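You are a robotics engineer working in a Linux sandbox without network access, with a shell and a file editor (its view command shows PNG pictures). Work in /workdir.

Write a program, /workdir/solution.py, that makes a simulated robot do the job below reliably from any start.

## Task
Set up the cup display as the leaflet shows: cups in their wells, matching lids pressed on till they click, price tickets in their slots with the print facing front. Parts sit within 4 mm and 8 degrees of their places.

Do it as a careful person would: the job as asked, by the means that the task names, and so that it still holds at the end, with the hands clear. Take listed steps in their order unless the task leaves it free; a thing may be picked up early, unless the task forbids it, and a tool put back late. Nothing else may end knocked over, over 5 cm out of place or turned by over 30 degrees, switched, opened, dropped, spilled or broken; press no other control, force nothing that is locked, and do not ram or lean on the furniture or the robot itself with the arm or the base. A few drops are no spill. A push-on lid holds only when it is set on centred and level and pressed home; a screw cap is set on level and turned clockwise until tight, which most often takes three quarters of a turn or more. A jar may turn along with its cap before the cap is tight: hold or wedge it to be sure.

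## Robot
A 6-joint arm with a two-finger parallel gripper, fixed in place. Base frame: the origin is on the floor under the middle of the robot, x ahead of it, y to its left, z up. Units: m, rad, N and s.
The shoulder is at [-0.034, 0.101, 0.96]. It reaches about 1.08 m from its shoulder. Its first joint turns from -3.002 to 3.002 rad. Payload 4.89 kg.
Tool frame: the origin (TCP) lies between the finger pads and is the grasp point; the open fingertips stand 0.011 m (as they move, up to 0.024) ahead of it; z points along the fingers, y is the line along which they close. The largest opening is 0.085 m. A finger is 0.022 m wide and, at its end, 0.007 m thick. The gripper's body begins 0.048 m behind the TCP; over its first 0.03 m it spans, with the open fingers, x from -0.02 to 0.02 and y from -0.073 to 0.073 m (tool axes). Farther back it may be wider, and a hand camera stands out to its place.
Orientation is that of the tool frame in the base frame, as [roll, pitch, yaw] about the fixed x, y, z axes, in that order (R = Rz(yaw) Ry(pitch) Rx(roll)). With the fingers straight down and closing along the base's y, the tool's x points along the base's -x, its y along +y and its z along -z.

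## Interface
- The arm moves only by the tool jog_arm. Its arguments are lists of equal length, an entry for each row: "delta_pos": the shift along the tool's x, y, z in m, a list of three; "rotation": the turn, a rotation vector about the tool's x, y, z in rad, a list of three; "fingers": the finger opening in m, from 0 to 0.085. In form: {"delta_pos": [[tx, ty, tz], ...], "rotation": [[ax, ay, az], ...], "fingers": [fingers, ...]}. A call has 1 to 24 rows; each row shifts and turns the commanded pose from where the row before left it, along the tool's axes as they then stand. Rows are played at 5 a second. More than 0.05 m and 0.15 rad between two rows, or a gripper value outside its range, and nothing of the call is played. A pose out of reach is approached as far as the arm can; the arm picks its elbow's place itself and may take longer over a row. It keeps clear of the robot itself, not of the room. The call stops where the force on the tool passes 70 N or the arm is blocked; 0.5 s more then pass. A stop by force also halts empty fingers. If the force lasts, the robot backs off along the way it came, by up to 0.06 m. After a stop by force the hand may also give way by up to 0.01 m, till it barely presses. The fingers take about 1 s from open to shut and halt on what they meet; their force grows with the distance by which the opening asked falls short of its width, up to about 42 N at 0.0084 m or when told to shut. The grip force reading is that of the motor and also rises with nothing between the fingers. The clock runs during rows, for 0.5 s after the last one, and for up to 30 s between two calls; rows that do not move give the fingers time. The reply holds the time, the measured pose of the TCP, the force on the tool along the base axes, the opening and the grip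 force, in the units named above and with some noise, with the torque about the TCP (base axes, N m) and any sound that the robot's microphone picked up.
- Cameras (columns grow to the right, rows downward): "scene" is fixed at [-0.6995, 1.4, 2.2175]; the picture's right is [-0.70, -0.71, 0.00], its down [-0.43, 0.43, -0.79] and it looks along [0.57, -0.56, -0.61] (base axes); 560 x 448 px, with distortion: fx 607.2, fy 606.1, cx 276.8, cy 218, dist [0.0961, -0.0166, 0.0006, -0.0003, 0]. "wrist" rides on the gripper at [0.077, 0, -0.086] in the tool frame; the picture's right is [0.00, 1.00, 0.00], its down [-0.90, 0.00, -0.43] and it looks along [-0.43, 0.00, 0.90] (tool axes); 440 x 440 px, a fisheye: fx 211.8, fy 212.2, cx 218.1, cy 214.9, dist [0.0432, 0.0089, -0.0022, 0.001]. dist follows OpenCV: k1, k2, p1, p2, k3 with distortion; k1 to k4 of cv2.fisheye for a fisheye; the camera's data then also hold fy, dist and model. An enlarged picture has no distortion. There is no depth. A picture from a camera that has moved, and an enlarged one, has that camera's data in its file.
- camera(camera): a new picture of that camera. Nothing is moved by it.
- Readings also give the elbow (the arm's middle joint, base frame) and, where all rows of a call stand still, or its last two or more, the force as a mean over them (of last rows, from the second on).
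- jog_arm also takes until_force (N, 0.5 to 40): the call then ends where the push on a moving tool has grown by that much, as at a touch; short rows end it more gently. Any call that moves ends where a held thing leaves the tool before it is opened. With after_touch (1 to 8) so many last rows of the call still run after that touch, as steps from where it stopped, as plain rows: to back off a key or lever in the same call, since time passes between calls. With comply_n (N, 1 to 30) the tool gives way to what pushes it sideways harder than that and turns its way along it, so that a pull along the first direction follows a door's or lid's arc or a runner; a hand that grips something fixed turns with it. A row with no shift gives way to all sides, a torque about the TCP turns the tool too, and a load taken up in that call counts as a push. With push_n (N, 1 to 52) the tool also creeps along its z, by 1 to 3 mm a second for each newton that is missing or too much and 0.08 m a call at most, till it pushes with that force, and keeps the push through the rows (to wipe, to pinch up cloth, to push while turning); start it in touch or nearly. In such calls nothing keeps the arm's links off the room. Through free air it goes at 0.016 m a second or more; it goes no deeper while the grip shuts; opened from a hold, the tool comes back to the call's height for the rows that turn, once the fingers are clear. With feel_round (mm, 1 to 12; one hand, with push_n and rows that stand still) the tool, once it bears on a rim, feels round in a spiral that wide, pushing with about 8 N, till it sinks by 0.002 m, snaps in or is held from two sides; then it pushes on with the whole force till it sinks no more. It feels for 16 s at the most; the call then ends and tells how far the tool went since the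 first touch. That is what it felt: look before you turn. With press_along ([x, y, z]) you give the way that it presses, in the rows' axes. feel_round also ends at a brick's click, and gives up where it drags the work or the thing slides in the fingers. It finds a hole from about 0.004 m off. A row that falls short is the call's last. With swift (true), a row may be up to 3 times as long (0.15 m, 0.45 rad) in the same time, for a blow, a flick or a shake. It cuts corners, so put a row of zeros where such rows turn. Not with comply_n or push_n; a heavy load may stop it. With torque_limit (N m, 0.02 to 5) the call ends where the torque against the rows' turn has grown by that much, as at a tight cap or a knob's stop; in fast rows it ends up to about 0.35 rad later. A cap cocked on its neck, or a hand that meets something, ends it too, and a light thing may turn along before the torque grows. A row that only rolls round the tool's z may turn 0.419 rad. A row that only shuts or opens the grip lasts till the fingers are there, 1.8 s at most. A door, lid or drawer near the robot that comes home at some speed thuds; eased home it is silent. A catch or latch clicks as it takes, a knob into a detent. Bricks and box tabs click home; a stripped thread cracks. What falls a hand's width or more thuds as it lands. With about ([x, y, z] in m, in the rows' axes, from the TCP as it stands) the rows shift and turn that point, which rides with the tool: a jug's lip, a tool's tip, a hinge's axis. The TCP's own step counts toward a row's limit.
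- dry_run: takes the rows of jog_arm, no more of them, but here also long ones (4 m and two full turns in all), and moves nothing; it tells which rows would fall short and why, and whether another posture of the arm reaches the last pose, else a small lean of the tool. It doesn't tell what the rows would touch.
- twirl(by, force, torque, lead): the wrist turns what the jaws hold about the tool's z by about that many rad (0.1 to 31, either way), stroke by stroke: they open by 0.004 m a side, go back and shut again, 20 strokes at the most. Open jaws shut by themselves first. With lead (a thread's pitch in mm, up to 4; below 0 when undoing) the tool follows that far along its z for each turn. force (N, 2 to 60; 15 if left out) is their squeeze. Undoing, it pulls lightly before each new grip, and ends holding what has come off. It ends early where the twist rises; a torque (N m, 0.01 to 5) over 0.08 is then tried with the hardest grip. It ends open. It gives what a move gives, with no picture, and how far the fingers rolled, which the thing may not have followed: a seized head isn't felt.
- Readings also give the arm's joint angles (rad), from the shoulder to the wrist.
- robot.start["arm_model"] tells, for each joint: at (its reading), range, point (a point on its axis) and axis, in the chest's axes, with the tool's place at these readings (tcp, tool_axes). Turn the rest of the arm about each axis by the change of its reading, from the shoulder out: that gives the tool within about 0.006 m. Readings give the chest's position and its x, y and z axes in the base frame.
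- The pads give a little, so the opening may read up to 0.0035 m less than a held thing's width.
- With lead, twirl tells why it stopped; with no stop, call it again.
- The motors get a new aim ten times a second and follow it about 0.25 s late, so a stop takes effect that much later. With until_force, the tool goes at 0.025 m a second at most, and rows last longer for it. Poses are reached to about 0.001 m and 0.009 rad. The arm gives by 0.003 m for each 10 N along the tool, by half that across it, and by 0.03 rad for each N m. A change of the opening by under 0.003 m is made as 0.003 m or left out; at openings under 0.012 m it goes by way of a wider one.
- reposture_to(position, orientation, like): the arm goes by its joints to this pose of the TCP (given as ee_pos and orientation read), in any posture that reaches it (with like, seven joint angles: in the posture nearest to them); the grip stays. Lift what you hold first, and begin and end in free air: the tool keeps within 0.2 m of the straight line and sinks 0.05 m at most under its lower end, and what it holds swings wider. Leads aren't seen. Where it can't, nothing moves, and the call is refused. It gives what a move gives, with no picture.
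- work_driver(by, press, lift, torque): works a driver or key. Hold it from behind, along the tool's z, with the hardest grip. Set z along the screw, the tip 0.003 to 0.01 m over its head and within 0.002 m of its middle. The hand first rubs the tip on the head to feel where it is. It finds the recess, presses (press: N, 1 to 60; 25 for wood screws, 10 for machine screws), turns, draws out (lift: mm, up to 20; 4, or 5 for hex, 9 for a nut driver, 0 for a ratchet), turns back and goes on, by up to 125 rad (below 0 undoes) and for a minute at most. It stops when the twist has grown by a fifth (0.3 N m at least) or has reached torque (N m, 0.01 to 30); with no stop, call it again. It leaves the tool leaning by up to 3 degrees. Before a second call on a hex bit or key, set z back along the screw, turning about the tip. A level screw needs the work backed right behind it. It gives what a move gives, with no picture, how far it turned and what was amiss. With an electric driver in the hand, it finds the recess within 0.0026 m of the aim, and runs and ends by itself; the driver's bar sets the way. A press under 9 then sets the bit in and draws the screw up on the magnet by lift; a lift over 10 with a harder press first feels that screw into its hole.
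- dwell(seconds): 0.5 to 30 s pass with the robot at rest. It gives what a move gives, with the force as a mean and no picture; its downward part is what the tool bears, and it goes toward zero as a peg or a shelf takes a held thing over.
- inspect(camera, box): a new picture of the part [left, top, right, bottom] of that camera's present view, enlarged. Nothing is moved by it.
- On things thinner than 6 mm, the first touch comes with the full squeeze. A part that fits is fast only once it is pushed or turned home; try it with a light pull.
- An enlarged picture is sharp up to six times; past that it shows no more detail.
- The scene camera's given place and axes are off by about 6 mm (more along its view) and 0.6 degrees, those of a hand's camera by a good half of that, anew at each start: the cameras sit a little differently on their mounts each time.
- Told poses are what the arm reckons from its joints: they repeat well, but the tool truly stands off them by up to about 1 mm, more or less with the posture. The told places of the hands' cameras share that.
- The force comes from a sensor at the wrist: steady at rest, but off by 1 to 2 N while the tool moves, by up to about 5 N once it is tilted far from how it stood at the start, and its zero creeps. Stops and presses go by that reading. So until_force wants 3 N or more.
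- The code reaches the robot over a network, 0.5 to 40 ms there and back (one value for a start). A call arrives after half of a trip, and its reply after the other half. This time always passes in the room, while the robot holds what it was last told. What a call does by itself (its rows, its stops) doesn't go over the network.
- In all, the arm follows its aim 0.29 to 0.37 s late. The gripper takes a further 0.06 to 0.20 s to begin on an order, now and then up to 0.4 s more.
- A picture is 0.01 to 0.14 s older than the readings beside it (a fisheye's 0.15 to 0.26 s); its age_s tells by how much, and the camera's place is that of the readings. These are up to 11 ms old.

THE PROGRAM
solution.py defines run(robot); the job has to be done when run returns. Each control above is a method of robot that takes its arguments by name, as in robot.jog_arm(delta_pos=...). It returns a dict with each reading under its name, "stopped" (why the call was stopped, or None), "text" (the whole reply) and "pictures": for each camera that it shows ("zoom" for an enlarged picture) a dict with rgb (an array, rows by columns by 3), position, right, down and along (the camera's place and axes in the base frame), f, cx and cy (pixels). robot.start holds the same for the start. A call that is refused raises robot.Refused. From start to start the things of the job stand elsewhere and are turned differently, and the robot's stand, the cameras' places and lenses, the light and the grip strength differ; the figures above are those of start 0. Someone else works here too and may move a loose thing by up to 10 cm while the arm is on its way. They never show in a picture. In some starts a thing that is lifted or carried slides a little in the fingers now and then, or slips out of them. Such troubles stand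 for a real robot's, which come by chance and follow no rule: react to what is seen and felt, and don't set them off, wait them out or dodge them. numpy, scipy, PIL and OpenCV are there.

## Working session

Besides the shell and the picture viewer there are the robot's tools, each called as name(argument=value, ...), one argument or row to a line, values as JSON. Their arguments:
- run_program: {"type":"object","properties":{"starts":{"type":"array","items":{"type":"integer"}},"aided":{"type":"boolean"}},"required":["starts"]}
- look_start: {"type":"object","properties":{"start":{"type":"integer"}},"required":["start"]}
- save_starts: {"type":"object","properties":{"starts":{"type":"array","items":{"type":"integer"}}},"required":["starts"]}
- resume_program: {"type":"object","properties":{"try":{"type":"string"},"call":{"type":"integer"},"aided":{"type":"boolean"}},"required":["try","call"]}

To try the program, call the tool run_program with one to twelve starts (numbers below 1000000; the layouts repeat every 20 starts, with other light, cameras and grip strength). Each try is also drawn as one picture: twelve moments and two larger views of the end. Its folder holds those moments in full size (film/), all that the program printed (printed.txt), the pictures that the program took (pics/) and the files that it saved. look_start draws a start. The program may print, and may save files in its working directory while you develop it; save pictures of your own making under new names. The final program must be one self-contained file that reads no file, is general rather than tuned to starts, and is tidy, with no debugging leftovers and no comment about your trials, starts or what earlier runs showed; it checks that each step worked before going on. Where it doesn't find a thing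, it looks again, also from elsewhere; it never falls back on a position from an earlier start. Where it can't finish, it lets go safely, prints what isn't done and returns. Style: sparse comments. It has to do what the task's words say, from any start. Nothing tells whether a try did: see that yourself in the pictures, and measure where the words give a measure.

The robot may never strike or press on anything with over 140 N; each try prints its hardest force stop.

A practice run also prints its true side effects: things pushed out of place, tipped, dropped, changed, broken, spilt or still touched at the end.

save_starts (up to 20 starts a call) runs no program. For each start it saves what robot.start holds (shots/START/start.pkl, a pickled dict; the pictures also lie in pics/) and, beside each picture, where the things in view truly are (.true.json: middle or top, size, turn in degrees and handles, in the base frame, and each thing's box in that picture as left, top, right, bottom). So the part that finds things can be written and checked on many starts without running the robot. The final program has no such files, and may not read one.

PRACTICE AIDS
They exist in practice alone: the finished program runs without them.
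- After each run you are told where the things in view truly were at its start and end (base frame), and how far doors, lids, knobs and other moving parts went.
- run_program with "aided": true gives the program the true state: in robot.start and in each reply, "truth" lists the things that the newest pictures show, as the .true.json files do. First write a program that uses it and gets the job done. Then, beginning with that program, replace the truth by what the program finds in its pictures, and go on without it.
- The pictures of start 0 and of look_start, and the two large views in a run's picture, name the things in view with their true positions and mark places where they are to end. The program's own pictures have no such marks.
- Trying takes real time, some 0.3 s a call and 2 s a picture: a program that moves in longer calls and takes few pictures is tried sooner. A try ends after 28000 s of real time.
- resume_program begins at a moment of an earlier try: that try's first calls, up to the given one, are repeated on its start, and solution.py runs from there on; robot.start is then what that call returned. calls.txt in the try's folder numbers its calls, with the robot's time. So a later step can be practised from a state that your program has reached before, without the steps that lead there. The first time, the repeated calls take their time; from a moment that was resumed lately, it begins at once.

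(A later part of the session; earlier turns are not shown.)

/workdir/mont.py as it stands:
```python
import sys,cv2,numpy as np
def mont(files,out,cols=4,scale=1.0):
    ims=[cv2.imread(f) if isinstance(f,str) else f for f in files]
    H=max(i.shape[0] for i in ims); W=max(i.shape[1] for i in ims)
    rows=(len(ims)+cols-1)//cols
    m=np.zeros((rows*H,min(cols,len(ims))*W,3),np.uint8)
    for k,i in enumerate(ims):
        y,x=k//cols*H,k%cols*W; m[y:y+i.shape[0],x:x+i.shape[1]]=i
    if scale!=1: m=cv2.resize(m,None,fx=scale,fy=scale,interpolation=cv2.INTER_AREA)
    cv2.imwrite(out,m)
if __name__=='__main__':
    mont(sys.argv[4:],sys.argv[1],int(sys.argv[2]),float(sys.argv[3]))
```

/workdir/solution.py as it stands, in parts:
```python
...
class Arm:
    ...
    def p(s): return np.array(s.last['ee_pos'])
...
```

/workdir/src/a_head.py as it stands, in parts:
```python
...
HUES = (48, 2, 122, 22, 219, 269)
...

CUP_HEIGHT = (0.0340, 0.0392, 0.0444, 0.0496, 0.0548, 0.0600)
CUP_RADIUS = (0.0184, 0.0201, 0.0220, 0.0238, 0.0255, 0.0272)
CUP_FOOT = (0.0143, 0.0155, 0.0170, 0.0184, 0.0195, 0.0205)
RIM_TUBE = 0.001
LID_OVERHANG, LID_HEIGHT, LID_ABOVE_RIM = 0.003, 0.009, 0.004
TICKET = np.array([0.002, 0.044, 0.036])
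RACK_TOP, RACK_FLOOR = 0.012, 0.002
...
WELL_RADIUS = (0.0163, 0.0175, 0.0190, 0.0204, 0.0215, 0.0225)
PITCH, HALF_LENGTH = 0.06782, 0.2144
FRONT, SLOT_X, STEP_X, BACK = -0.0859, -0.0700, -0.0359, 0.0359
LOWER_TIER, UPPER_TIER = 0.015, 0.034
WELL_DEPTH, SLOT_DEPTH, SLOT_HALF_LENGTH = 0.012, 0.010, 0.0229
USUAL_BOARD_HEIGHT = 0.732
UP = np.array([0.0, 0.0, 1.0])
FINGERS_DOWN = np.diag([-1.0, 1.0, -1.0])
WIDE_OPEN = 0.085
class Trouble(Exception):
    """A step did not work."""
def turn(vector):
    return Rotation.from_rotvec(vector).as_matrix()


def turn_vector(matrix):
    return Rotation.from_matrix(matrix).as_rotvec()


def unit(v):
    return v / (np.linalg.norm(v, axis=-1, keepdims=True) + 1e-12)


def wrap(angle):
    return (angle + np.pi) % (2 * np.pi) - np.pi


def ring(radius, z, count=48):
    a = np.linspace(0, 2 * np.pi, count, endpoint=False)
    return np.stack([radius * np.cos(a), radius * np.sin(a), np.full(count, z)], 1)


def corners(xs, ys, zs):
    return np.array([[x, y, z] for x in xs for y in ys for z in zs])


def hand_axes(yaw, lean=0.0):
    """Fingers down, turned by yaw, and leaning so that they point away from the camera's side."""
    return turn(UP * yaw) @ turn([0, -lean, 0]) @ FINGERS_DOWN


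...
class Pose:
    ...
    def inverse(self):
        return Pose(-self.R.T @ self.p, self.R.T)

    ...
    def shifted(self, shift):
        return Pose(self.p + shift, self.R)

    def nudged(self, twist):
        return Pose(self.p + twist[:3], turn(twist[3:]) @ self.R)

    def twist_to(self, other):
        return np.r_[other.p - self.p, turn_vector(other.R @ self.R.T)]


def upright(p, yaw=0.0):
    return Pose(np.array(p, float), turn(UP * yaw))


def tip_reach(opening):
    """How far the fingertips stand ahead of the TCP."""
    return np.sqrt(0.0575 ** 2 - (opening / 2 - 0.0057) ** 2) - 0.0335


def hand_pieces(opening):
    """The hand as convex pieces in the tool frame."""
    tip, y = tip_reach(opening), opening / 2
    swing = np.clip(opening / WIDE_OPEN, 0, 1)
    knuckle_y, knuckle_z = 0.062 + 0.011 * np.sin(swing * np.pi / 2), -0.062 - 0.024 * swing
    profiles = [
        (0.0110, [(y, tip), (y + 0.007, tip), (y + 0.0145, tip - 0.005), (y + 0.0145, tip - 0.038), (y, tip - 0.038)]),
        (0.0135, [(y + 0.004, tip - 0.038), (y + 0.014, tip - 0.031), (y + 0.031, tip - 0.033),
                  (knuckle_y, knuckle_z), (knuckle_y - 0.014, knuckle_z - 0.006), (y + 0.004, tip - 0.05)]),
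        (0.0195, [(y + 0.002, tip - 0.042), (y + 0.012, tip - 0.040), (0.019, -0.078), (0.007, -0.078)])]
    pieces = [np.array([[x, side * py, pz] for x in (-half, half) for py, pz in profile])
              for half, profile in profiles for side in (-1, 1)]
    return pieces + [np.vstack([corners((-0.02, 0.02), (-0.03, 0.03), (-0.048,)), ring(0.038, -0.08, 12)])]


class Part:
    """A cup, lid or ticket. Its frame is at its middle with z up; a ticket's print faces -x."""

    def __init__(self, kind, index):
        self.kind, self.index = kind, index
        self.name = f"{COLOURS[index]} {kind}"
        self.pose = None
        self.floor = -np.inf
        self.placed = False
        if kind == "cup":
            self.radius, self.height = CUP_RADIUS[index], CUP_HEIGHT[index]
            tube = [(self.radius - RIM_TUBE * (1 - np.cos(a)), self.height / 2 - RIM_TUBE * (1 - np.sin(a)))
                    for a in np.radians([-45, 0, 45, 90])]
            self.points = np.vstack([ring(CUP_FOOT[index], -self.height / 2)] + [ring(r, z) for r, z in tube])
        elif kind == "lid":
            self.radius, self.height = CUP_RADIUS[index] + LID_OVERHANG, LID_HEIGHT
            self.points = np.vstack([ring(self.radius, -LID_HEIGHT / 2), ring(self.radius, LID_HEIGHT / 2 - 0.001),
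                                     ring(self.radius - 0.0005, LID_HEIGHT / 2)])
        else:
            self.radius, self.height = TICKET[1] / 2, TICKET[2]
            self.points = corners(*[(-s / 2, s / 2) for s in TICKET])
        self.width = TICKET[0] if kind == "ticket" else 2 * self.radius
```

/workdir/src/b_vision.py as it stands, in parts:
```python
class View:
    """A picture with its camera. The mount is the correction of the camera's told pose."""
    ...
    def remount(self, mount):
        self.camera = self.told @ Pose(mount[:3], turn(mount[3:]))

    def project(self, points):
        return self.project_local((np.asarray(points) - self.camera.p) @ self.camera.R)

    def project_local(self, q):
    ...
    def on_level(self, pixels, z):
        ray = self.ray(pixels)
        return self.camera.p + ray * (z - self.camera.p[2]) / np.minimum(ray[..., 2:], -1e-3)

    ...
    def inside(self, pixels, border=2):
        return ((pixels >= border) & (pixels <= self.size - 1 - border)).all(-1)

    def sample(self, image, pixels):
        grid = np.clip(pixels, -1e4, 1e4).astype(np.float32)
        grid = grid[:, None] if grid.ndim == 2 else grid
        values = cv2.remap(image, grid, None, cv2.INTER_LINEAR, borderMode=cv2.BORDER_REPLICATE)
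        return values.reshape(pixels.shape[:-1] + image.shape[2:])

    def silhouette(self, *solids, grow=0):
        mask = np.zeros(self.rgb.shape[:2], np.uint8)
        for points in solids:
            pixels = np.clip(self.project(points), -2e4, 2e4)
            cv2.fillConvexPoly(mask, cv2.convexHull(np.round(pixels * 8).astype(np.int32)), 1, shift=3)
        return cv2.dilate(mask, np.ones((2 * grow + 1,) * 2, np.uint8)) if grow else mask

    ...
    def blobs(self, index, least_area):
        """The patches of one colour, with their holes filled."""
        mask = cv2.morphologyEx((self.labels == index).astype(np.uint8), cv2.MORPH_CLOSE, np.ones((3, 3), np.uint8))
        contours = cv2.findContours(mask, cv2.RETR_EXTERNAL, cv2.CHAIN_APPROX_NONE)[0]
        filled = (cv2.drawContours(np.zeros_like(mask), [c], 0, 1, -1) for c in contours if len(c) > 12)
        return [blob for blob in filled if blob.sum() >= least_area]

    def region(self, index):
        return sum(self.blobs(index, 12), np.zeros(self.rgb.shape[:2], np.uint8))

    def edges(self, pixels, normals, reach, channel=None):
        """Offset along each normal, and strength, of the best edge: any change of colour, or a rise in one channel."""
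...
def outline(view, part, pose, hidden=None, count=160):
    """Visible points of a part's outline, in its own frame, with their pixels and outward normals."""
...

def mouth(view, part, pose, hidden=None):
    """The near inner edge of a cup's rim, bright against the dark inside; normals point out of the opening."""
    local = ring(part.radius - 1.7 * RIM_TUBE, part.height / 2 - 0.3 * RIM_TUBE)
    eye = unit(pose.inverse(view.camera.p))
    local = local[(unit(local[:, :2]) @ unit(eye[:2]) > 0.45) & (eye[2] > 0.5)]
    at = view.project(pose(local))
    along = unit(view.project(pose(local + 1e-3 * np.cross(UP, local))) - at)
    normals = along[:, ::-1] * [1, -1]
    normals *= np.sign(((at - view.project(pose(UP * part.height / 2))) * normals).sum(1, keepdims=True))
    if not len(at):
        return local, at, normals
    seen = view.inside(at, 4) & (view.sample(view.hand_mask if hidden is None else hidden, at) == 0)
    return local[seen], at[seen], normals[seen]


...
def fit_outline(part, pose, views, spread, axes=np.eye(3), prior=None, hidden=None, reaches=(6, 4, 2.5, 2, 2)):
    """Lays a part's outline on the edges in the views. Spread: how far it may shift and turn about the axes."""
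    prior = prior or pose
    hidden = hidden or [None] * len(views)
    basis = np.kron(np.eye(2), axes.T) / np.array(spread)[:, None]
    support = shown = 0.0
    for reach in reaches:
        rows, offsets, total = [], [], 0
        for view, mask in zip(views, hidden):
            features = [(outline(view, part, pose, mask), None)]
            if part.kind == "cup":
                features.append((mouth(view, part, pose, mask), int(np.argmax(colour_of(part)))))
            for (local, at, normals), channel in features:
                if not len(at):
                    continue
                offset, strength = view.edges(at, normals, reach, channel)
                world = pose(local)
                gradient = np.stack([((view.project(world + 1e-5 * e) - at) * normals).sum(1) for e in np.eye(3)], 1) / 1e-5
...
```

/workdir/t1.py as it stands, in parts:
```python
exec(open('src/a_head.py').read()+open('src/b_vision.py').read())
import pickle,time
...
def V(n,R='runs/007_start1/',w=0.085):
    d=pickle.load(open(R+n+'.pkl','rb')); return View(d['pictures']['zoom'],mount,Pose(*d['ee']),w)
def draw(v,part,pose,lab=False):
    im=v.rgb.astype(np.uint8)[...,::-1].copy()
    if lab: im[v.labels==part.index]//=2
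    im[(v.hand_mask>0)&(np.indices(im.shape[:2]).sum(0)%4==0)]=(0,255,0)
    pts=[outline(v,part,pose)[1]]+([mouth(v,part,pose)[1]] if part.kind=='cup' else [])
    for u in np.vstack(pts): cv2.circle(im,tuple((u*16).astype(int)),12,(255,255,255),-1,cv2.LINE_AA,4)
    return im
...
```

```bash
cd /workdir; python3 - <<'EOF'
import re
s=open('src/a_head.py').read()
s=s.replace("(0.0340, 0.0392, 0.0444, 0.0496, 0.0548, 0.0600)","(0.0345, 0.0390, 0.0442, 0.0505, 0.0550, 0.0600)")
s=s.replace("(0.0184, 0.0201, 0.0220, 0.0238, 0.0255, 0.0272)","(0.0185, 0.0200, 0.0220, 0.0240, 0.0255, 0.0270)")
s=s.replace("CUP_FOOT = (0.0143, 0.0155, 0.0170, 0.0184, 0.0195, 0.0205)\nRIM_TUBE = 0.001","FOOT_SHARE, RIM_TUBE, RIM_WIDTH = 0.75, 0.001, 0.0012")
s=s.replace("ring(CUP_FOOT[index], ","ring(FOOT_SHARE * self.radius, ").replace("LID_ABOVE_RIM = 0.003,","LID_ABOVE_RIM = 0.0028,")
open('src/a_head.py','w').write(s)
s=open('src/b_vision.py').read()
s=s.replace("part.radius - 1.7 * RIM_TUBE","part.radius - RIM_WIDTH")
open('src/b_vision.py','w').write(s)
EOF
cat > t3.py <<'EOF'
from t1 import *
np.set_printoptions(precision=2,suppress=True,linewidth=150)
ims=[]
X,Y,yaw,pitch=0.72157,0.13206,0.00587,0.06782
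for n,R,kind,i,w,dz in (('h5','005','cup',5,.0536,.0135),('h0','005','cup',0,.0357,.014),('hp','007','cup',5,.0536,.014),('hg','007','cup',2,.0437,.014),('hl','005','lid',0,.0423,.0065),('hlg','007','lid',2,.0493,.0075),('hlp','007','lid',5,.0595,.009),('ht','007','ticket',5,.002,.008),('ht2','007','ticket',5,.002,.008),('ht','005','ticket',5,.002,.008)):
    v=V(n,f'runs/{R}_start1/',w); part=Part(kind,i)
    p0=upright(v.hand.p-UP*(tip_reach(w)-dz+part.height/2))
    f=fit_outline(part,p0,[v],[.004,.001,.004,.03,.1,.01],v.hand.R,reaches=(14,10,6,4,3,2,2))
    rel=v.hand.inverse@f.pose; foot=f.pose(-UP*part.height/2)
    print(n,part.name,'sup %.2f %.2f'%(f.support,f.shown),'d',(f.pose.p-p0.p)*1e3,'tilt',np.degrees(turn_vector(f.pose.R)),'foot-tcp',(foot-v.hand.p)*1e3,'foot-well',(foot-[X-yaw*(2.5-i)*pitch,Y+(2.5-i)*pitch,.766])*1e3)
    ims.append(draw(v,part,f.pose))
mont(ims[:3]+ims[4:9],'tmp/a.png',4)
EOF
python3 t3.py
```

```text
h5 purple cup sup 0.73 0.87 d [-0.01 -0.2  -0.35] tilt [-0.12 -0.43 -0.01] foot-tcp [  0.21  -0.26 -66.84] foot-well [-67.35 444.23  35.36]
h0 yellow cup sup 0.83 0.79 d [ 0.25 -1.14  0.76] tilt [ 0.64 -0.3  -0.  ] foot-tcp [  0.34  -0.95 -42.44] foot-well [-83.83 170.04  36.76]
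hp purple cup sup 0.79 0.86 d [ 0.33 -0.68  0.71] tilt [-0.45 -0.05 -0.  ] foot-tcp [  0.36  -0.91 -65.28] foot-well [ 1.39 -1.22  3.62]
hg green cup sup 0.83 0.86 d [ 0.11 -0.19  0.15] tilt [ 0.16  0.4  -0.  ] foot-tcp [ -0.05  -0.13 -51.74] foot-well [0.48 0.5  3.16]
hl yellow lid sup 0.99 0.76 d [ 0.33  0.49 -1.01] tilt [ 0.99 -0.01 -0.  ] foot-tcp [  0.34   0.57 -25.4 ] foot-well [-155.34 -528.44   88.7 ]
hlg green lid sup 0.95 0.76 d [ 0.36  0.5  -0.14] tilt [ 0.32 -0.26  0.  ] foot-tcp [  0.38   0.52 -22.43] foot-well [ 0.    0.85 34.87]
hlp purple lid sup 0.99 0.77 d [ 0.65 -0.18 -0.28] tilt [ 0.5  -0.58 -0.  ] foot-tcp [  0.69  -0.14 -19.01] foot-well [ 0.93  0.55 52.99]
ht purple ticket sup 1.00 0.40 d [ 0.62  0.66 -1.68] tilt [-0.63 -0.15  0.18] foot-tcp [  0.67   0.46 -53.49] foot-well [-98.69  -0.05 -16.79]
ht2 purple ticket sup 0.97 0.39 d [ 0.46 -0.28  0.46] tilt [ 1.6  -0.02  0.03] foot-tcp [  0.47   0.23 -51.34] foot-well [-69.    -0.38 -14.54]
ht purple ticket sup 1.00 0.39 d [ 0.45 -0.55  0.21] tilt [-1.19 -0.25 -0.07] foot-tcp [  0.53  -0.92 -51.59] foot-well [-154.53  266.27   -1.49]
```

View /workdir/tmp/a.png

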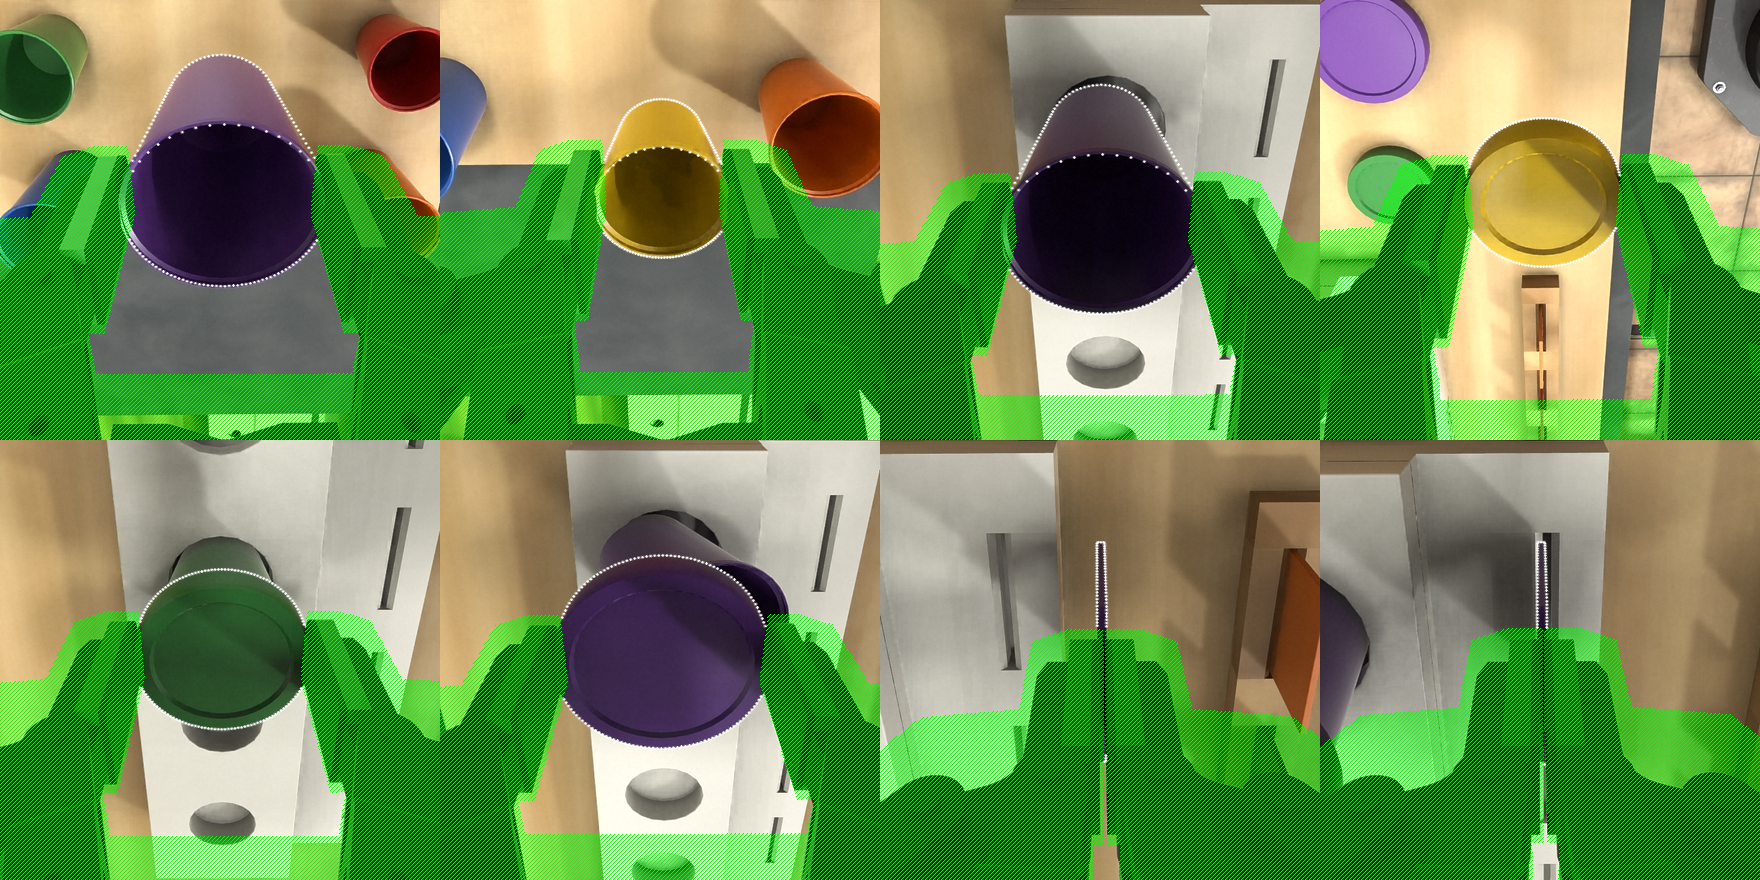

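```bash
cd /workdir; python3 - <<'EOF'
s=open('src/a_head.py').read()
a=s.index("    swing = np.clip(opening / WIDE_OPEN"); b=s.index("    pieces = [np.array([[x, side")
s=s[:a]+'''    swing = 0.8 * (1 - np.clip(opening / WIDE_OPEN, 0, 1)) - 0.12
    knuckle_y, knuckle_z = 0.0376 + 0.0317 * np.cos(swing), -0.0835 + 0.0317 * np.sin(swing)
    profiles = [
        (0.0110, [(y, tip), (y + 0.007, tip), (y + 0.013, tip - 0.005), (y + 0.013, tip - 0.038), (y, tip - 0.038)]),
        (0.0135, [(y + 0.003, tip - 0.038), (y + 0.013, tip - 0.036), (y + 0.031, tip - 0.047),
                  (knuckle_y, knuckle_z), (knuckle_y - 0.014, knuckle_z - 0.006), (y + 0.003, tip - 0.05)]),
        (0.0195, [(y + 0.002, tip - 0.042), (y + 0.012, tip - 0.040), (0.019, -0.078), (0.007, -0.078)])]
'''+s[b:]
s=s.replace("corners((-0.02, 0.02), (-0.03, 0.03), (-0.048,)), ring(0.038, -0.08, 12)","corners((-0.014, 0.014), (-0.03, 0.03), (-0.048,)), ring(0.038, -0.08, 12)")
s=s.replace('''class Part:''','''def hand_cloud(opening):
    """Points all over the hand and its camera, in the tool frame."""
    pieces = hand_pieces(opening) + [corners((0.058, 0.102), (-0.02, 0.02), (-0.074, -0.1))]
    return np.vstack([(piece[:, None] + piece[None]).reshape(-1, 3) / 2 if len(piece) <= 12 else piece
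                      for piece in pieces])


class Part:''')
open('src/a_head.py','w').write(s)

s=open('src/b_vision.py').read()
s=s.replace('''def mouth(view''','''def box_edges(view, part, pose, hidden=None):
    """Like outline, for all of a ticket's edges that face the camera."""
    half, eye = TICKET / 2, pose.inverse(view.camera.p)
    points, directions = [], []
    for axis in range(3):
        u, v = (axis + 1) % 3, (axis + 2) % 3
        for a, b in ((-1, -1), (-1, 1), (1, -1), (1, 1)):
            if a * eye[u] > half[u] + 0.004 * (u == 0) or b * eye[v] > half[v] + 0.004 * (v == 0):
                line = np.zeros((12, 3))
                line[:, u], line[:, v] = a * half[u], b * half[v]
                line[:, axis] = np.linspace(-1, 1, 12) * half[axis] * (0.9 if axis else 0.4)
                points.append(line)
                directions.append(np.tile(np.eye(3)[axis], (12, 1)))
    local, directions = np.vstack(points), np.vstack(directions)
    world = pose(local)
    at = view.project(world)
    normals = unit(view.project(pose(local + 1e-4 * directions)) - at)[:, ::-1] * [1, -1]
    seen = view.inside(at, 4) & (world[:, 2] > part.floor)
    seen &= view.sample(view.hand_mask if hidden is None else hidden, at) == 0
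    return local[seen], at[seen], normals[seen]


def mouth(view''')
s=s.replace("features = [(outline(view, part, pose, mask), None)]","features = [((box_edges if part.kind == \"ticket\" else outline)(view, part, pose, mask), None)]")
s=s.replace('''        grid = np.clip(pixels, -1e4, 1e4).astype(np.float32)
''','''        if not len(pixels):
            return np.zeros(pixels.shape[:-1] + image.shape[2:], image.dtype)
        grid = np.clip(pixels, -1e4, 1e4).astype(np.float32)
''').replace('''    if not len(at):
        return local, at, normals
    seen = view.inside(at, 4) & (view''','''    seen = view.inside(at, 4) & (view''')
s+='''DIRECTIONS = ring(1, 0, 32)[:, :2]


def extent(pixels):
    """How far a set of pixels reaches in each direction."""
    return (pixels @ DIRECTIONS.T).max(-2)


def blob_extent(blob):
    return extent(cv2.convexHull(cv2.findNonZero(blob))[:, 0].astype(float)) + 0.3


def misfit(view, part, poses, reach):
    """For each pose, how badly the part's silhouette matches a blob's extent, in mm."""
    points = np.stack([pose(part.points[::1 if part.kind == "ticket" else 2]) for pose in poses])
    points[..., 2] = np.maximum(points[..., 2], part.floor)
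    excess = (reach - extent(view.project(points))) / view.scale(poses[0].p) * 1000
    return np.log1p(abs(excess) * np.where(excess > 0, 1.0, 0.5)).mean(1)


def centred_on(view, part, pose, reach):
    """The pose shifted at its height until its silhouette lies on a blob's extent."""
    for width in (1.0, 0.01, 0.003, 0.002):
        points = pose(part.points)
        points[:, 2] = np.maximum(points[:, 2], part.floor)
        excess = reach - extent(view.project(points))
        weights = 1 / (1 + (np.minimum(excess, 0) / (width * view.scale(pose.p))) ** 2)
        shift = np.linalg.lstsq(DIRECTIONS * weights[:, None], excess * weights, rcond=None)[0]
        pose = Pose(view.on_level(view.project(pose.p) + shift, pose.p[2]), pose.R)
    return pose


def row_y(index):
    return (2.5 - index) * PITCH


def stand_edges(eye, wells):
    """Points on the stand's clear edges for a camera at eye, with normals toward their whiter side (stand frame)."""
    groups = [(ring(WELL_RADIUS[i], UPPER_TIER, 36) + [0, row_y(i), 0], ring(1, 0, 36)) for i in wells]
    along = np.linspace(-0.97, 0.97, 70) * HALF_LENGTH
    if eye[0] > FRONT + 0.002:
        groups.append((corners([FRONT], along, [LOWER_TIER]), [1, 0, 0]))
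    if eye[0] < BACK - 0.002:
        groups.append((corners([BACK], along, [UPPER_TIER]), [-1, 0, 0]))
    for side in (-1, 1):
        if side * eye[1] < HALF_LENGTH - 0.002:
            groups.append((corners(np.linspace(-0.03, 0.03, 12), [side * HALF_LENGTH], [UPPER_TIER]), [0, -side, 0]))
            groups.append((corners(np.linspace(-0.08, -0.05, 8), [side * HALF_LENGTH], [LOWER_TIER]), [0, -side, 0]))
        ends = [row_y(i) + side * SLOT_HALF_LENGTH for i in range(6)]
        groups.append((corners([SLOT_X - 0.0004, SLOT_X + 0.0004], ends, [LOWER_TIER]), [0, side, 0]))
    return (np.vstack([points for points, _ in groups]),
            np.vstack([np.broadcast_to(normals, points.shape) for points, normals in groups]))


def match_stand(view, stand, reach, wells, hidden=None):
    """The stand's edge points in view, where the picture has their edges, the normals, and which were found."""
    local, outward = stand_edges(stand.inverse(view.camera.p), wells)
    at = view.project(stand(local))
    normals = unit(view.project(stand(local + 1e-4 * np.cross(UP, outward))) - at)[:, ::-1] * [1, -1]
    normals *= np.sign(((view.project(stand(local + 1e-4 * outward)) - at) * normals).sum(1, keepdims=True))
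    seen = view.inside(at, 6) & (view.sample(view.hand_mask if hidden is None else hidden, at) == 0)
    if not seen.any():
        return local[seen], at[seen], normals[seen], np.zeros(0, bool)
    offset, strength = view.edges(at[seen], normals[seen], reach, channel=2)
    return local[seen], at[seen] + offset[:, None] * normals[seen], normals[seen], strength > 2


def fit_stand(views, stand, mount, reaches, calibrate=False, wells=range(6), hidden=None):
    """The stand's pose, the camera's mount and the share of the stand's edges that the views bear out."""
    spread = np.r_[0.05, 0.05, 0.02, 0.001, 0.001, 0.2, [0.003] * 3, [0.006] * 3]
    hidden = hidden or [None] * len(views)
    x = np.zeros(12 if calibrate else 6)

    def errors(x):
        for view in views if calibrate else ():
            view.remount(mount + x[6:])
        pose = stand.nudged(x[:6])
        return np.concatenate([((view.project(pose(local[found])) - at[found]) * normals[found]).sum(1)
                               for view, (local, at, normals, found) in zip(views, matches)])

    for reach in reaches:
        matches = [match_stand(view, stand.nudged(x[:6]), reach, wells, mask) for view, mask in zip(views, hidden)]
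        x = least_squares(lambda x: np.r_[errors(x), 0.3 * x / spread[:len(x)]], x, loss="cauchy", f_scale=reach / 4,
                          x_scale=spread[:len(x)], max_nfev=15).x
    support = (abs(errors(x)) < 0.8).sum() / max(sum(len(match[0]) for match in matches), 60)
    return stand.nudged(x[:6]), mount + x[6:] if calibrate else mount, support


def spot_stand(view, board, wells=range(6)):
    """Finds the stand as a white oblong in a wide picture; gives its pose, or None."""
    cell = 0.002
    grid = np.stack(np.meshgrid(np.arange(0.1, 1.25, cell), np.arange(-0.85, 0.85, cell), [board + 0.026],
                                indexing="ij"), -1)[:, :, 0]
    pixels = view.project(grid)
    _, saturation, value = cv2.split(cv2.cvtColor(view.sample(view.rgb, pixels) / 255, cv2.COLOR_RGB2HSV))
    best, best_support = None, 0.4
    for limit in (0.17, 0.10, 0.24):
        white = ((saturation < limit) & (value > 0.35) & view.inside(pixels)).astype(np.uint8)
        white = cv2.morphologyEx(white, cv2.MORPH_OPEN, np.ones((3, 3), np.uint8))
        for contour in cv2.findContours(white, cv2.RETR_LIST, cv2.CHAIN_APPROX_SIMPLE)[0]:
            box = grid[0, 0, :2] + cv2.boxPoints(cv2.minAreaRect(contour))[:, ::-1] * cell
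            short, long = sorted((box[1] - box[0], box[2] - box[1]), key=np.linalg.norm)
            if not (0.36 < np.linalg.norm(long) < 0.52 and 0.09 < np.linalg.norm(short) < 0.18):
                continue
            for back in (unit(short), -unit(short)):
                guess = upright([*(box.mean(0) - back * (FRONT + BACK) / 2), board], np.arctan2(back[1], back[0]))
                pose, _, support = fit_stand([view], guess, np.zeros(6), (6, 4, 2, 2), wells=wells)
                if support > best_support:
                    best, best_support = pose, support
        if best_support > 0.7:
            break
    return best


'''
open('src/b_vision.py','w').write(s)
EOF
cat > src/c_arm.py <<'EOF'
def heading_of(R):
    """Splits the hand's axes into a yaw and what is left of the turn from pointing straight down."""
    x, y, z, w = Rotation.from_matrix(R @ FINGERS_DOWN).as_quat()
    yaw = wrap(2 * np.arctan2(z, w))
    return yaw, turn_vector(turn(-UP * yaw) @ R @ FINGERS_DOWN)


def between(a, b, share):
    """A pose on the way from a to b; the wrist never turns through its rear."""
    (yaw_a, lean_a), (yaw_b, lean_b) = heading_of(a.R), heading_of(b.R)
    axes = turn(UP * (yaw_a + share * (yaw_b - yaw_a))) @ turn(lean_a + share * (lean_b - lean_a)) @ FINGERS_DOWN
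    return Pose(a.p + share * (b.p - a.p), axes)


class Arm:
    """Moves to absolute poses. Rows count from the commanded pose, which is estimated from the readings."""

    UNSURE = np.diag([0.002] * 3 + [0.005] * 3) ** 2
    SCATTER = np.diag([0.0003] * 3 + [0.0012] * 3) ** 2

    def __init__(self, robot):
        self.robot, self.reply = robot, robot.start
        self.aim, self.doubt = self.pose, self.UNSURE.copy()
        self.fingers = WIDE_OPEN
        self.sounds = []
        model = robot.start["arm_model"]
        joints = np.array(model["point"]) + robot.start["chest position"]
        across, approach = np.array(model["axis"][1]), np.array(model["axis"][6])
        tcp = np.array(model["tcp"]) + robot.start["chest position"]

        def in_plane(v):
            return np.linalg.norm(v - (v @ across) * across)

        self.shoulder = joints[0]
        self.stretch = in_plane(joints[3] - joints[1]) + in_plane(joints[4] - joints[3])
        self.tool_length = (tcp - joints[5]) @ approach
        wrist = tcp - approach * self.tool_length
        self.wrist_link, self.sidestep = np.linalg.norm(wrist - joints[5]), (wrist - joints[0]) @ across

    @property
    def pose(self):
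        return Pose(np.array(self.reply["ee_pos"]), Rotation.from_euler("xyz", self.reply["orientation"]).as_matrix())

    @property
    def opening(self):
        return self.reply["opening"]

    def reaches(self, pose):
        wrist = pose.p - pose.R[:, 2] * self.tool_length - self.shoulder
        radius = np.linalg.norm(wrist[:2])
        if radius < 0.25:
            return False
        bearing = np.arctan2(wrist[1], wrist[0]) - np.arcsin(self.sidestep / radius)
        across = np.array([-np.sin(bearing), np.cos(bearing), 0])
        forearm_end = wrist - self.wrist_link * unit(np.cross(pose.R[:, 2], across)) - self.sidestep * across
        yaw = heading_of(pose.R)[0]
        return (np.linalg.norm(forearm_end) < self.stretch - 0.012 and abs(yaw - bearing) < 2.75 and abs(yaw) < 2.9
                and abs(pose.R[:, 2] @ across) < 0.92)

    def move(self, *goals, fingers=None, step=0.045, rest=0, free=True, **options):
        """Goes through the goals in straight lines. Gives the reason if the move was stopped."""
        self.fingers = self.fingers if fingers is None else float(np.clip(fingers, 0, WIDE_OPEN))
        path = [self.aim]
        for goal in goals:
            start = path[-1]
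            (yaw_a, lean_a), (yaw_b, lean_b) = heading_of(start.R), heading_of(goal.R)
            angle = abs(yaw_b - yaw_a) + np.linalg.norm(lean_b - lean_a)
            count = int(np.ceil(max(np.linalg.norm(goal.p - start.p) / step, angle / 0.14) - 1e-6))
            path += [between(start, goal, (i + 1) / count) for i in range(count)]
        path += [path[-1]] * max(rest, 2 - len(path))
        for first in range(0, len(path) - 1, 24):
            leg = path[first:first + 25]
            rows = [a.inverse @ b for a, b in zip(leg, leg[1:])]
            self.reply = self.robot.jog_arm(delta_pos=[row.p.tolist() for row in rows],
                                            rotation=[turn_vector(row.R).tolist() for row in rows],
                                            fingers=[self.fingers] * len(rows), **options)
            if self.reply.get("heard"):
                self.sounds.append(str(self.reply["heard"]))
            if self.reply["stopped"]:
                self._note_stop(leg, "until_force" in options)
                return self.reply["stopped"]
        self._note_arrival(path[-1], free)
        return None

    def _note_stop(self, leg, expected):
        way = leg[-1].p - leg[0].p
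        if expected and np.linalg.norm(way) > 1e-4:
            way = unit(way)
            on_line = leg[0].p + way * ((self.pose.p - leg[0].p) @ way)
            if np.linalg.norm(on_line - self.pose.p) < 0.002 and np.allclose(leg[0].R, leg[-1].R, atol=0.003):
                self.aim = Pose(on_line, leg[-1].R)
                self.doubt[:3, :3] += np.outer(way, way) * 0.002 ** 2
                return
        self.aim, self.doubt = self.pose, self.UNSURE.copy()

    def _note_arrival(self, goal, free):
        carry = np.eye(6)
        carry[:3, 3:] = np.cross(np.eye(3), goal.p - self.aim.p).T
        self.doubt = carry @ self.doubt @ carry.T + self.SCATTER * 0.01
        self.aim = goal
        if free:
            error = goal.twist_to(self.pose)
            if error @ np.linalg.solve(self.doubt + self.SCATTER, error) > 30:
                self.doubt += self.UNSURE
            gain = self.doubt @ np.linalg.inv(self.doubt + self.SCATTER)
            self.aim, self.doubt = goal.nudged(gain @ error), (np.eye(6) - gain) @ self.doubt

    def move_exactly(self, goal, tolerance=0.0005):
        """A short move in free air, corrected until the tool stands over the goal."""
        stop = self.move(goal, step=0.015, rest=1)
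        for _ in range(2):
            error = (goal.p - self.pose.p) * [1, 1, 0]
            if stop or np.linalg.norm(error) < tolerance:
                break
            stop = self.move(self.aim.shifted(0.8 * error), rest=1)
        return stop

    def feel(self, shift, force, step=0.002):
        """Moves until it meets this force; says whether it did."""
        return bool(self.move(self.aim.shifted(shift), step=step, until_force=force, free=False))

    def grip(self, opening, rows=3):
        self.move(fingers=opening, rest=rows, free=False)


EOF
cat > src/d_job.py <<'EOF'
@dataclass
class Block:
    """An obstacle: a rounded oblong standing on the board."""
    pose: Pose
    half: tuple
    radius: float
    top: float

    def distance(self, points):
        local = abs(self.pose.inverse(points)[..., :2]) - self.half
        return np.linalg.norm(np.maximum(local, 0), axis=-1) + np.minimum(local.max(-1), 0) - self.radius


SEARCH = [(0, 0), (0, 0), (1, 0), (-1, 0), (0, 1), (0, -1), (1.4, 1.4), (-1.4, -1.4), (1.4, -1.4), (-1.4, 1.4)]


class Job:
    def __init__(self, robot):
        self.robot, self.arm = robot, Arm(robot)
        self.lens = View(robot.start["pictures"]["wrist"])
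        self.camera_in_hand = self.arm.pose.inverse @ self.lens.told
        self.mount, self.wood_hue = np.zeros(6), 37.0
        self.stand = None
        self.cups, self.lids, self.tickets = ([Part(kind, i) for i in range(6)] for kind in ("cup", "lid", "ticket"))
        self.parts = self.cups + self.lids + self.tickets
        self.clutter = []
        self.held = self.in_hand = None

    @property
    def board(self):
        return USUAL_BOARD_HEIGHT if self.stand is None else self.stand.p[2]

    def place_of(self, part):
        if part.kind == "ticket":
            return self.stand @ upright([SLOT_X, row_y(part.index), LOWER_TIER - SLOT_DEPTH + part.height / 2])
        cup = self.cups[part.index]
        if part.kind == "cup":
            return self.stand @ upright([0, row_y(part.index), UPPER_TIER - WELL_DEPTH + cup.height / 2])
        rim = cup.pose(UP * cup.height / 2)
        return Pose(np.r_[rim[:2], self.place_of(cup).p[2] + cup.height / 2 + LID_ABOVE_RIM - LID_HEIGHT / 2], self.stand.R)

    # Room to move

    def blocks(self, skip=None):
        blocks = [Block(self.stand @ upright([(a + b) / 2, 0, 0]), ((b - a) / 2, HALF_LENGTH), 0, self.board + top)
                  for a, b, top in ((FRONT, STEP_X, LOWER_TIER), (STEP_X, BACK, UPPER_TIER))]
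        for part in self.parts:
            if part.pose is None or part is skip or part is self.held:
                continue
            points = part.pose(part.points)
            if part.kind != "ticket" and abs(part.pose.R[2, 2]) > 0.98:
                blocks.append(Block(upright(part.pose.p), (0, 0), part.radius, points[:, 2].max()))
            else:
                centre, size, angle = cv2.minAreaRect(points[:, :2].astype(np.float32))
                blocks.append(Block(upright([*centre, 0], np.radians(angle)), np.array(size) / 2, 0, points[:, 2].max()))
        return blocks + self.clutter

    def clearance(self, hand, opening, blocks):
        """The least sideways room between the hand and the blocks as it comes down to this pose."""
        points = hand(hand_cloud(opening))
        near = (block for block in blocks if block.distance(hand.p) < 0.2)
        return min([0.05] + [block.distance(points[points[:, 2] < block.top + 0.003]).min(initial=1) for block in near])

    def travel(self, goal, fingers=None, rest=2):
        """Goes up, across above everything near the way, and down to the goal."""
        start = self.arm.aim
        cloud = hand_cloud(self.arm.opening if fingers is None else min(fingers, self.arm.opening))[::3]
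        if self.held:
            cloud = np.vstack([cloud, self.in_hand(self.held.points)])
        way = [between(start, goal, share) for share in np.linspace(0, 1, 12)]
        hanging = max(-(cloud @ pose.R[2]).min() for pose in way)
        line = np.array([pose.p for pose in way])
        tops = [block.top for block in self.blocks() if block.distance(line).min() < 0.11] if self.stand else []
        height = max(tops + [self.board + 0.03]) + hanging + 0.012
        if np.linalg.norm((goal.p - start.p)[:2]) < 0.004 and np.allclose(goal.R, start.R, atol=0.05):
            height = 0
        raised = [pose.shifted(UP * max(height - pose.p[2], 0)) for pose in (start, goal)]
        if fingers is not None and raised[0].p[2] > start.p[2] + 0.002:
            stop = self.arm.move(raised[0], step=0.03)
        else:
            stop = None
        stop = stop or self.arm.move(*raised, goal, fingers=fingers, rest=rest, step=0.035 if self.held else 0.045)
        if stop:
            raise Trouble(f"the way was cut short: {stop}")

    # Looking

    def view_of(self, picture):
        return View(picture, self.mount, self.arm.pose, self.arm.opening, self.wood_hue)

    def zoom(self, point, half):
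        """An enlarged picture from the hand's camera, reaching this far round the point."""
        local = (self.arm.pose @ self.camera_in_hand).inverse(point)
        middle = self.lens.project_local(local)
        reach = np.arctan(half / np.linalg.norm(local)) * self.lens.focal[0] * 1.05
        middle = np.clip(middle, reach, self.lens.size - reach)
        box = np.clip(np.r_[middle - reach, middle + reach], 0, np.tile(self.lens.size, 2))
        return self.view_of(self.robot.inspect(camera="wrist", box=[int(round(v)) for v in box])["pictures"]["zoom"])

    def look(self, point, half, yaw=0.0, distance=0.3, slant=0.4, lean=0.25, fingers=WIDE_OPEN):
        """Takes the camera this far from the point, looking along yaw and slanting from the vertical."""
        bearing = np.arctan2(point[1], point[0])
        for share in np.linspace(0, 1, 7):
            heading = yaw + share * wrap(bearing - yaw)
            axes = hand_axes(heading, lean + 0.3 * share)
            sight = hand_axes(heading, slant + 0.3 * share)[:, 2]
            hand = Pose(point - sight * distance - axes @ self.camera_in_hand.p, axes)
            if self.arm.reaches(hand):
                self.travel(hand, fingers)
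                return self.zoom(point, half)
        raise Trouble("a place to look from is out of reach")

    def cover(self, view, skip=None):
        """Where the hand and the known parts stand in the picture; with a part to skip, only those before it."""
        depth = np.inf if skip is None else np.linalg.norm(skip.pose.p - view.camera.p)
        solids = [part.pose(part.points) for part in self.parts if part is not skip and part.pose is not None
                  and np.linalg.norm(part.pose.p - view.camera.p) < depth and (part.pose.p - view.camera.p) @ view.camera.R[:, 2] > 0.05]
        return view.hand_mask | view.silhouette(*solids, grow=4)

    def find_stand(self):
        """Finds the stand in a wide picture, from one place after another."""
        wells = [cup.index for cup in self.cups if not cup.placed]
        for x, y in ((0.60, 0.05), (0.66, 0.3), (0.66, -0.2), (0.45, 0.05), (0.45, 0.4), (0.45, -0.35)):
            self.travel(Pose(np.array([x, y, self.board + 0.34]), hand_axes(0, 0.25)), WIDE_OPEN)
            view = self.view_of(self.robot.camera(camera="wrist")["pictures"]["wrist"])
            stand = spot_stand(view, self.board, wells)
            if stand is not None:
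                return stand
        raise Trouble("the stand was not found")

    def tile(self, x, y):
        return self.look(self.stand([x, y, 0]), 0.19, wrap(2 * self.stand.yaw) / 2, distance=0.33)

    def survey(self):
        """Finds the stand, calibrates the hand's camera on it, and finds the parts round it."""
        self.stand = self.find_stand()
        front = wrap(2 * self.stand.yaw) / 2
        tiles = [self.tile(-0.06, y) for y in (-0.32, 0, 0.32)]
        views = [self.look(self.stand([-0.02, y, UPPER_TIER]), 0.11, front + side * np.pi / 2, 0.24, 0.3 + lean, lean)
                 for y, side, lean in ((0.1, 1, 0.3), (-0.08, 1, 0.0), (-0.1, -1, 0.3), (0.08, -1, 0.0))]
        self.stand, self.mount, support = fit_stand(views + tiles[1:2], self.stand, self.mount, (14, 9, 5, 3, 2), True)
        if support < 0.45:
            raise Trouble("the hand's camera could not be calibrated on the stand")
        wood = tiles[1].sample(tiles[1].rgb, tiles[1].project(self.stand(corners([FRONT - 0.02], np.linspace(-0.15, 0.15, 30), [0]))))
        hue = cv2.cvtColor(np.median(wood, 0)[None, None] / 255, cv2.COLOR_RGB2HSV)[0, 0, 0]
        self.wood_hue = float(np.clip(hue, 30, 44))
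        tiles = [View(tile.picture, self.mount, tile.hand, tile.opening, self.wood_hue) for tile in tiles]
        for part in self.parts:
            self.recognise(part, tiles)
        for tile in tiles:
            self.note_clutter(tile)

    def strays(self, view, index, skip=None):
        """The blobs of a colour that no known part accounts for."""
        known = [part.pose(part.points) for part in self.parts if part is not skip and part.pose is not None
                 and (part.pose.p - view.camera.p) @ view.camera.R[:, 2] > 0.04
                 and (part.index == index or abs(wrap(np.radians(HUES[part.index] - HUES[index]))) < 0.6)]
        scale = view.scale(view.on_level(view.size / 2, self.board))
        covered = view.silhouette(*known, grow=int(scale * 0.003) + 1)
        return [blob for blob in view.blobs(index, 50e-6 * scale ** 2) if (blob & ~covered).sum() > 0.3 * blob.sum()]

    def note_clutter(self, view):
        """Coloured things that are no known part become obstacles."""
        self.clutter = [block for block in self.clutter
                        if not view.inside(view.project(block.pose.p), block.radius * view.scale(block.pose.p))]
        for index in range(6):
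            for blob in self.strays(view, index):
                points = view.on_level(cv2.findNonZero(blob)[:, 0].astype(float), self.board + 0.03)
                centre, radius = cv2.minEnclosingCircle(points[:, :2].astype(np.float32))
                if 0.012 < radius < 0.06 and blob.sum() > 3e-4 * view.scale(points[0]) ** 2:
                    self.clutter.append(Block(upright([*centre, self.board + 0.03]), (0, 0), radius + 0.008, self.board + 0.062))

    def resting_poses(self, part):
        if part.kind == "ticket":
            return [upright(UP * (self.board + RACK_FLOOR + part.height / 2), self.stand.yaw + a)
                    for a in np.radians(np.arange(-90, 90, 10))]
        return [upright(UP * (self.board + part.height / 2))]

    def recognise(self, part, views, least=0.5):
        """Looks for the part among the stray blobs of its colour."""
        part.floor = self.board + RACK_TOP if part.kind == "ticket" else -np.inf
        best, best_score = None, least
        for view in views:
            for blob in self.strays(view, part.index, part):
                reach = blob_extent(blob)
                middle = np.array(cv2.minEnclosingCircle(cv2.findNonZero(blob))[0])
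                poses = [centred_on(view, part, Pose(view.on_level(middle, pose.p[2]), pose.R), reach)
                         for pose in self.resting_poses(part)]
                costs = misfit(view, part, poses, reach)
                if costs.min() > 1.3:
                    continue
                pixels = np.clip(0.003 * view.scale(poses[0].p), 3, 10)
                fit = fit_outline(part, poses[costs.argmin()], [view], (0.005, 0.005, 0.0004, 0.002, 0.002, 0.1),
                                  reaches=(pixels, pixels * 0.7, 2.5, 2, 2))
                score = fit.support + 0.35 - 0.7 * misfit(view, part, [fit.pose], reach)[0]
                if score > best_score and fit.shown > 0.25:
                    best, best_score = (fit, view), score
        if best is None:
            return False
        part.pose = best[0].pose
        if part.kind == "ticket":
            self.read_print(part, best[1])
        return True

    def read_print(self, part, view):
        """Turns a ticket's frame so that its print is on the -x side, where the view shows one of its faces."""
        eye = unit(part.pose.inverse(view.camera.p))
        if abs(eye[0]) > 0.2:
            face = part.pose(corners([np.sign(eye[0]) * TICKET[0] / 2], np.linspace(-0.016, 0.016, 15),
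                                     np.linspace(0.001, 0.013, 7)))
            printed = (view.sample((view.labels != part.index).astype(np.uint8), view.project(face)) > 0).mean() > 0.4
            if printed != (eye[0] < 0):
                part.pose = part.pose @ upright(np.zeros(3), np.pi)

    def search(self, part):
        """Looks for a part that is not where it was: first round its last place, then all over the table."""
        spots = [(-0.06, y) for y in (-0.32, 0, 0.32)] + [(x, y) for x in (0.12, -0.2) for y in (-0.45, -0.15, 0.15, 0.45)]
        if part.pose is not None:
            last = self.stand.inverse(part.pose.p)[:2]
            spots = [last] + sorted(spots, key=lambda spot: np.linalg.norm(spot - last))
        for spot in spots:
            try:
                view = self.tile(*spot)
            except Trouble:
                continue
            found = self.recognise(part, [view])
            self.note_clutter(view)
            if found:
                return
        part.pose = None
        raise Trouble("it was not found")

    def check_stand(self, view):
        """Makes sure that the stand is still where it was."""
        wells = [cup.index for cup in self.cups if not cup.placed]
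        local, at, normals, found = match_stand(view, self.stand, 5, wells, self.cover(view))
        errors = abs(((view.project(self.stand(local)) - at) * normals).sum(1)) / view.scale(self.stand(local.mean(0)))
        return len(local) < 12 or (found & (errors < 0.0008)).mean() > 0.4

    # Picking

    def grasp_at(self, part, yaw, lean):
        """The hand's pose for taking an upright part."""
        axes = hand_axes(yaw, lean)
        depth = {"cup": 0.017, "lid": LID_HEIGHT - 0.002, "ticket": 0.008}[part.kind]
        depth = (depth - 0.009 * abs(np.sin(lean)) * (part.kind == "lid")) / np.cos(lean)
        return Pose(part.pose(UP * part.height / 2) - axes[:, 2] * (tip_reach(part.width) - depth), axes)

    def plan_grasp(self, part):
        """The grasp with room round the fingers that needs the least turning and leaning."""
        blocks, wanted = self.blocks(part), wrap(self.stand.yaw - np.pi / 2)
        if part.kind == "ticket":
            yaws = [wrap(part.pose.yaw + side * np.pi / 2) for side in (-1, 1)]
        else:
            yaws = wrap(wanted + np.radians(np.arange(0, 360, 10)))
        best, best_cost = None, np.inf
        for lean in (0, 0.1, 0.2, 0.3, 0.45):
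            for yaw in yaws:
                hand = self.grasp_at(part, yaw, lean)
                cost = 0.3 * abs(wrap(yaw - wanted)) + 5 * lean + 0.3 * (abs(yaw) > 1.8)
                if cost < best_cost and self.arm.reaches(hand) and self.arm.reaches(hand.shifted(UP * 0.075)):
                    room = self.clearance(hand, part.width + 0.014, blocks)
                    cost += 150 * max(0.01 - room, 0) + 1000 * max(0.002 - room, 0)
                    if cost < best_cost:
                        best, best_cost = (yaw, lean), cost
        if best is None:
            raise Trouble("it is out of reach")
        return best

    def confirm(self, part, view):
        """Measures a resting part in a close view; says whether it is there."""
        spread = (0.004, 0.004, 0.0004, 0.002, 0.002, 0.002)
        axes = np.eye(3)
        if part.kind == "ticket":
            spread, axes = (0.003, 0.003, 0.0004, 0.003, 0.05, 0.05), part.pose.R
        fit = fit_outline(part, part.pose, [view], spread, axes, hidden=[self.cover(view, part)], reaches=(9, 6, 4, 2.5, 2))
        if fit.support > 0.5 and self.coloured(part, fit.pose, view):
            part.pose = fit.pose
            return True
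        return False

    def coloured(self, part, pose, view):
        """Whether the picture has the part's colour where the part would be."""
        points = pose(part.points)
        points[:, 2] = np.maximum(points[:, 2], part.floor)
        shape = (view.silhouette(points) & ~view.hand_mask) > 0
        return shape.sum() > 30 and view.region(part.index)[shape].mean() > 0.35

    def pick(self, part):
        spare = 0.012 if part.kind == "ticket" else 0.014
        for _ in range(5):
            if part.pose is None:
                self.search(part)
            plan = self.plan_grasp(part)
            hand = self.grasp_at(part, *plan)
            rise = 0.075 if part.kind == "lid" else 0.045
            self.travel(hand.shifted(UP * rise), part.width + 0.03)
            view = self.zoom(part.pose.p, 0.045 if part.kind == "ticket" else 0.075)
            if not (self.confirm(part, view) or self.recognise(part, [view]) and self.confirm(part, view)):
                self.search(part)
                continue
            if part.kind != "ticket":
                self.note_clutter(view)
            moved = np.linalg.norm(self.grasp_at(part, *plan).p - hand.p) > 0.006
            if part.kind == "ticket":
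                plan = self.plan_grasp(part)
            hand = self.grasp_at(part, *plan)
            if moved or self.clearance(hand, part.width + spare, self.blocks(part)) < 0.003 \
                    and not np.allclose(self.plan_grasp(part), plan):
                continue
            self.arm.move(hand.shifted(UP * (rise - 0.015)), fingers=part.width + spare, step=0.01)
            if self.arm.move(hand, step=0.005, until_force=5):
                self.arm.move(self.arm.aim.shifted(UP * rise))
                continue
            if np.linalg.norm(self.arm.pose.p - hand.p) > 0.0009:
                self.arm.move(hand, rest=1)
            self.arm.grip(max(part.width - 0.008, 0), rows=4)
            if abs(self.arm.opening - part.width) < (0.001 if part.kind == "ticket" else 0.003):
                self.take_up(part)
                return
            self.arm.grip(part.width + spare)
            self.arm.move(self.arm.aim.shifted(UP * rise))
        raise Trouble("it could not be taken")

    def take_up(self, part):
        """Notes how the part lies in the hand, centred and squared between the fingers."""
        relative = self.arm.pose.inverse @ part.pose
        axis = unit(relative.R[:, 2] * [1, 0, 1])
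        side = np.array([0, np.sign(relative.R[1, 0]) if part.kind == "ticket" else 1.0, 0])
        self.held, part.floor = part, -np.inf
        self.in_hand = Pose(relative.p * [1, 0, 1], np.stack([side, np.cross(axis, side), axis], 1))

    # Placing

    def hand_for(self, pose):
        return pose @ self.in_hand.inverse

    def weigh_grip(self):
        """Measures how the held part lies in the hand now."""
        part, hand = self.held, self.arm.pose
        part.pose = hand @ self.in_hand
        if abs(self.arm.opening - part.width) > (0.0012 if part.kind == "ticket" else 0.005):
            raise Trouble("it has left the fingers")
        view = self.zoom(part.pose.p, 0.05)
        hidden = [view.hand_mask]
        if part.kind == "ticket":
            gap = part.pose(corners((-0.0012, 0.0012), (-0.05, 0.05), (-0.02, 0.03)))
            hidden = [view.hand_mask & ~view.silhouette(gap)]
        fit = fit_outline(part, part.pose, [view], (0.001, 0.0007, 0.0007, 0.01, 0.015, 0.005), hand.R, hidden=hidden)
        loose = fit_outline(part, part.pose, [view], (0.005, 0.0007, 0.005, 0.02, 0.2, 0.005), hand.R, hidden=hidden,
                            reaches=(16, 12, 8, 5, 3, 2, 2))
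        if loose.support > fit.support + 0.08:
            fit = loose
        if fit.support > 0.4:
            self.in_hand, part.pose = hand.inverse @ fit.pose, fit.pose
        return view

    def sink(self, goal, depth, force):
        """Lowers the held part from this far above its place; gives how far short of it the part stopped."""
        if self.arm.move_exactly(self.hand_for(goal.shifted(UP * depth))):
            raise Trouble("it has left the fingers")
        self.arm.feel(-UP * (depth + 0.003), force)
        return (self.arm.pose @ self.in_hand).p[2] - goal.p[2]

    def let_go(self, rise=0.04):
        part = self.held
        part.pose = self.arm.pose @ self.in_hand
        self.arm.grip(part.width + (0.0045 if part.kind == "ticket" else 0.012))
        self.held = None
        self.arm.move(self.arm.aim.shifted(UP * rise), step=0.012, rest=2)

    def insert(self, part):
        goal = self.place_of(part)
        depth, force, scale, slack = {"cup": (WELL_DEPTH, 3, (0.0012, 0.0012), 0.002),
                                      "lid": (LID_HEIGHT - LID_ABOVE_RIM, 3, (0.001, 0.001), 0.002),
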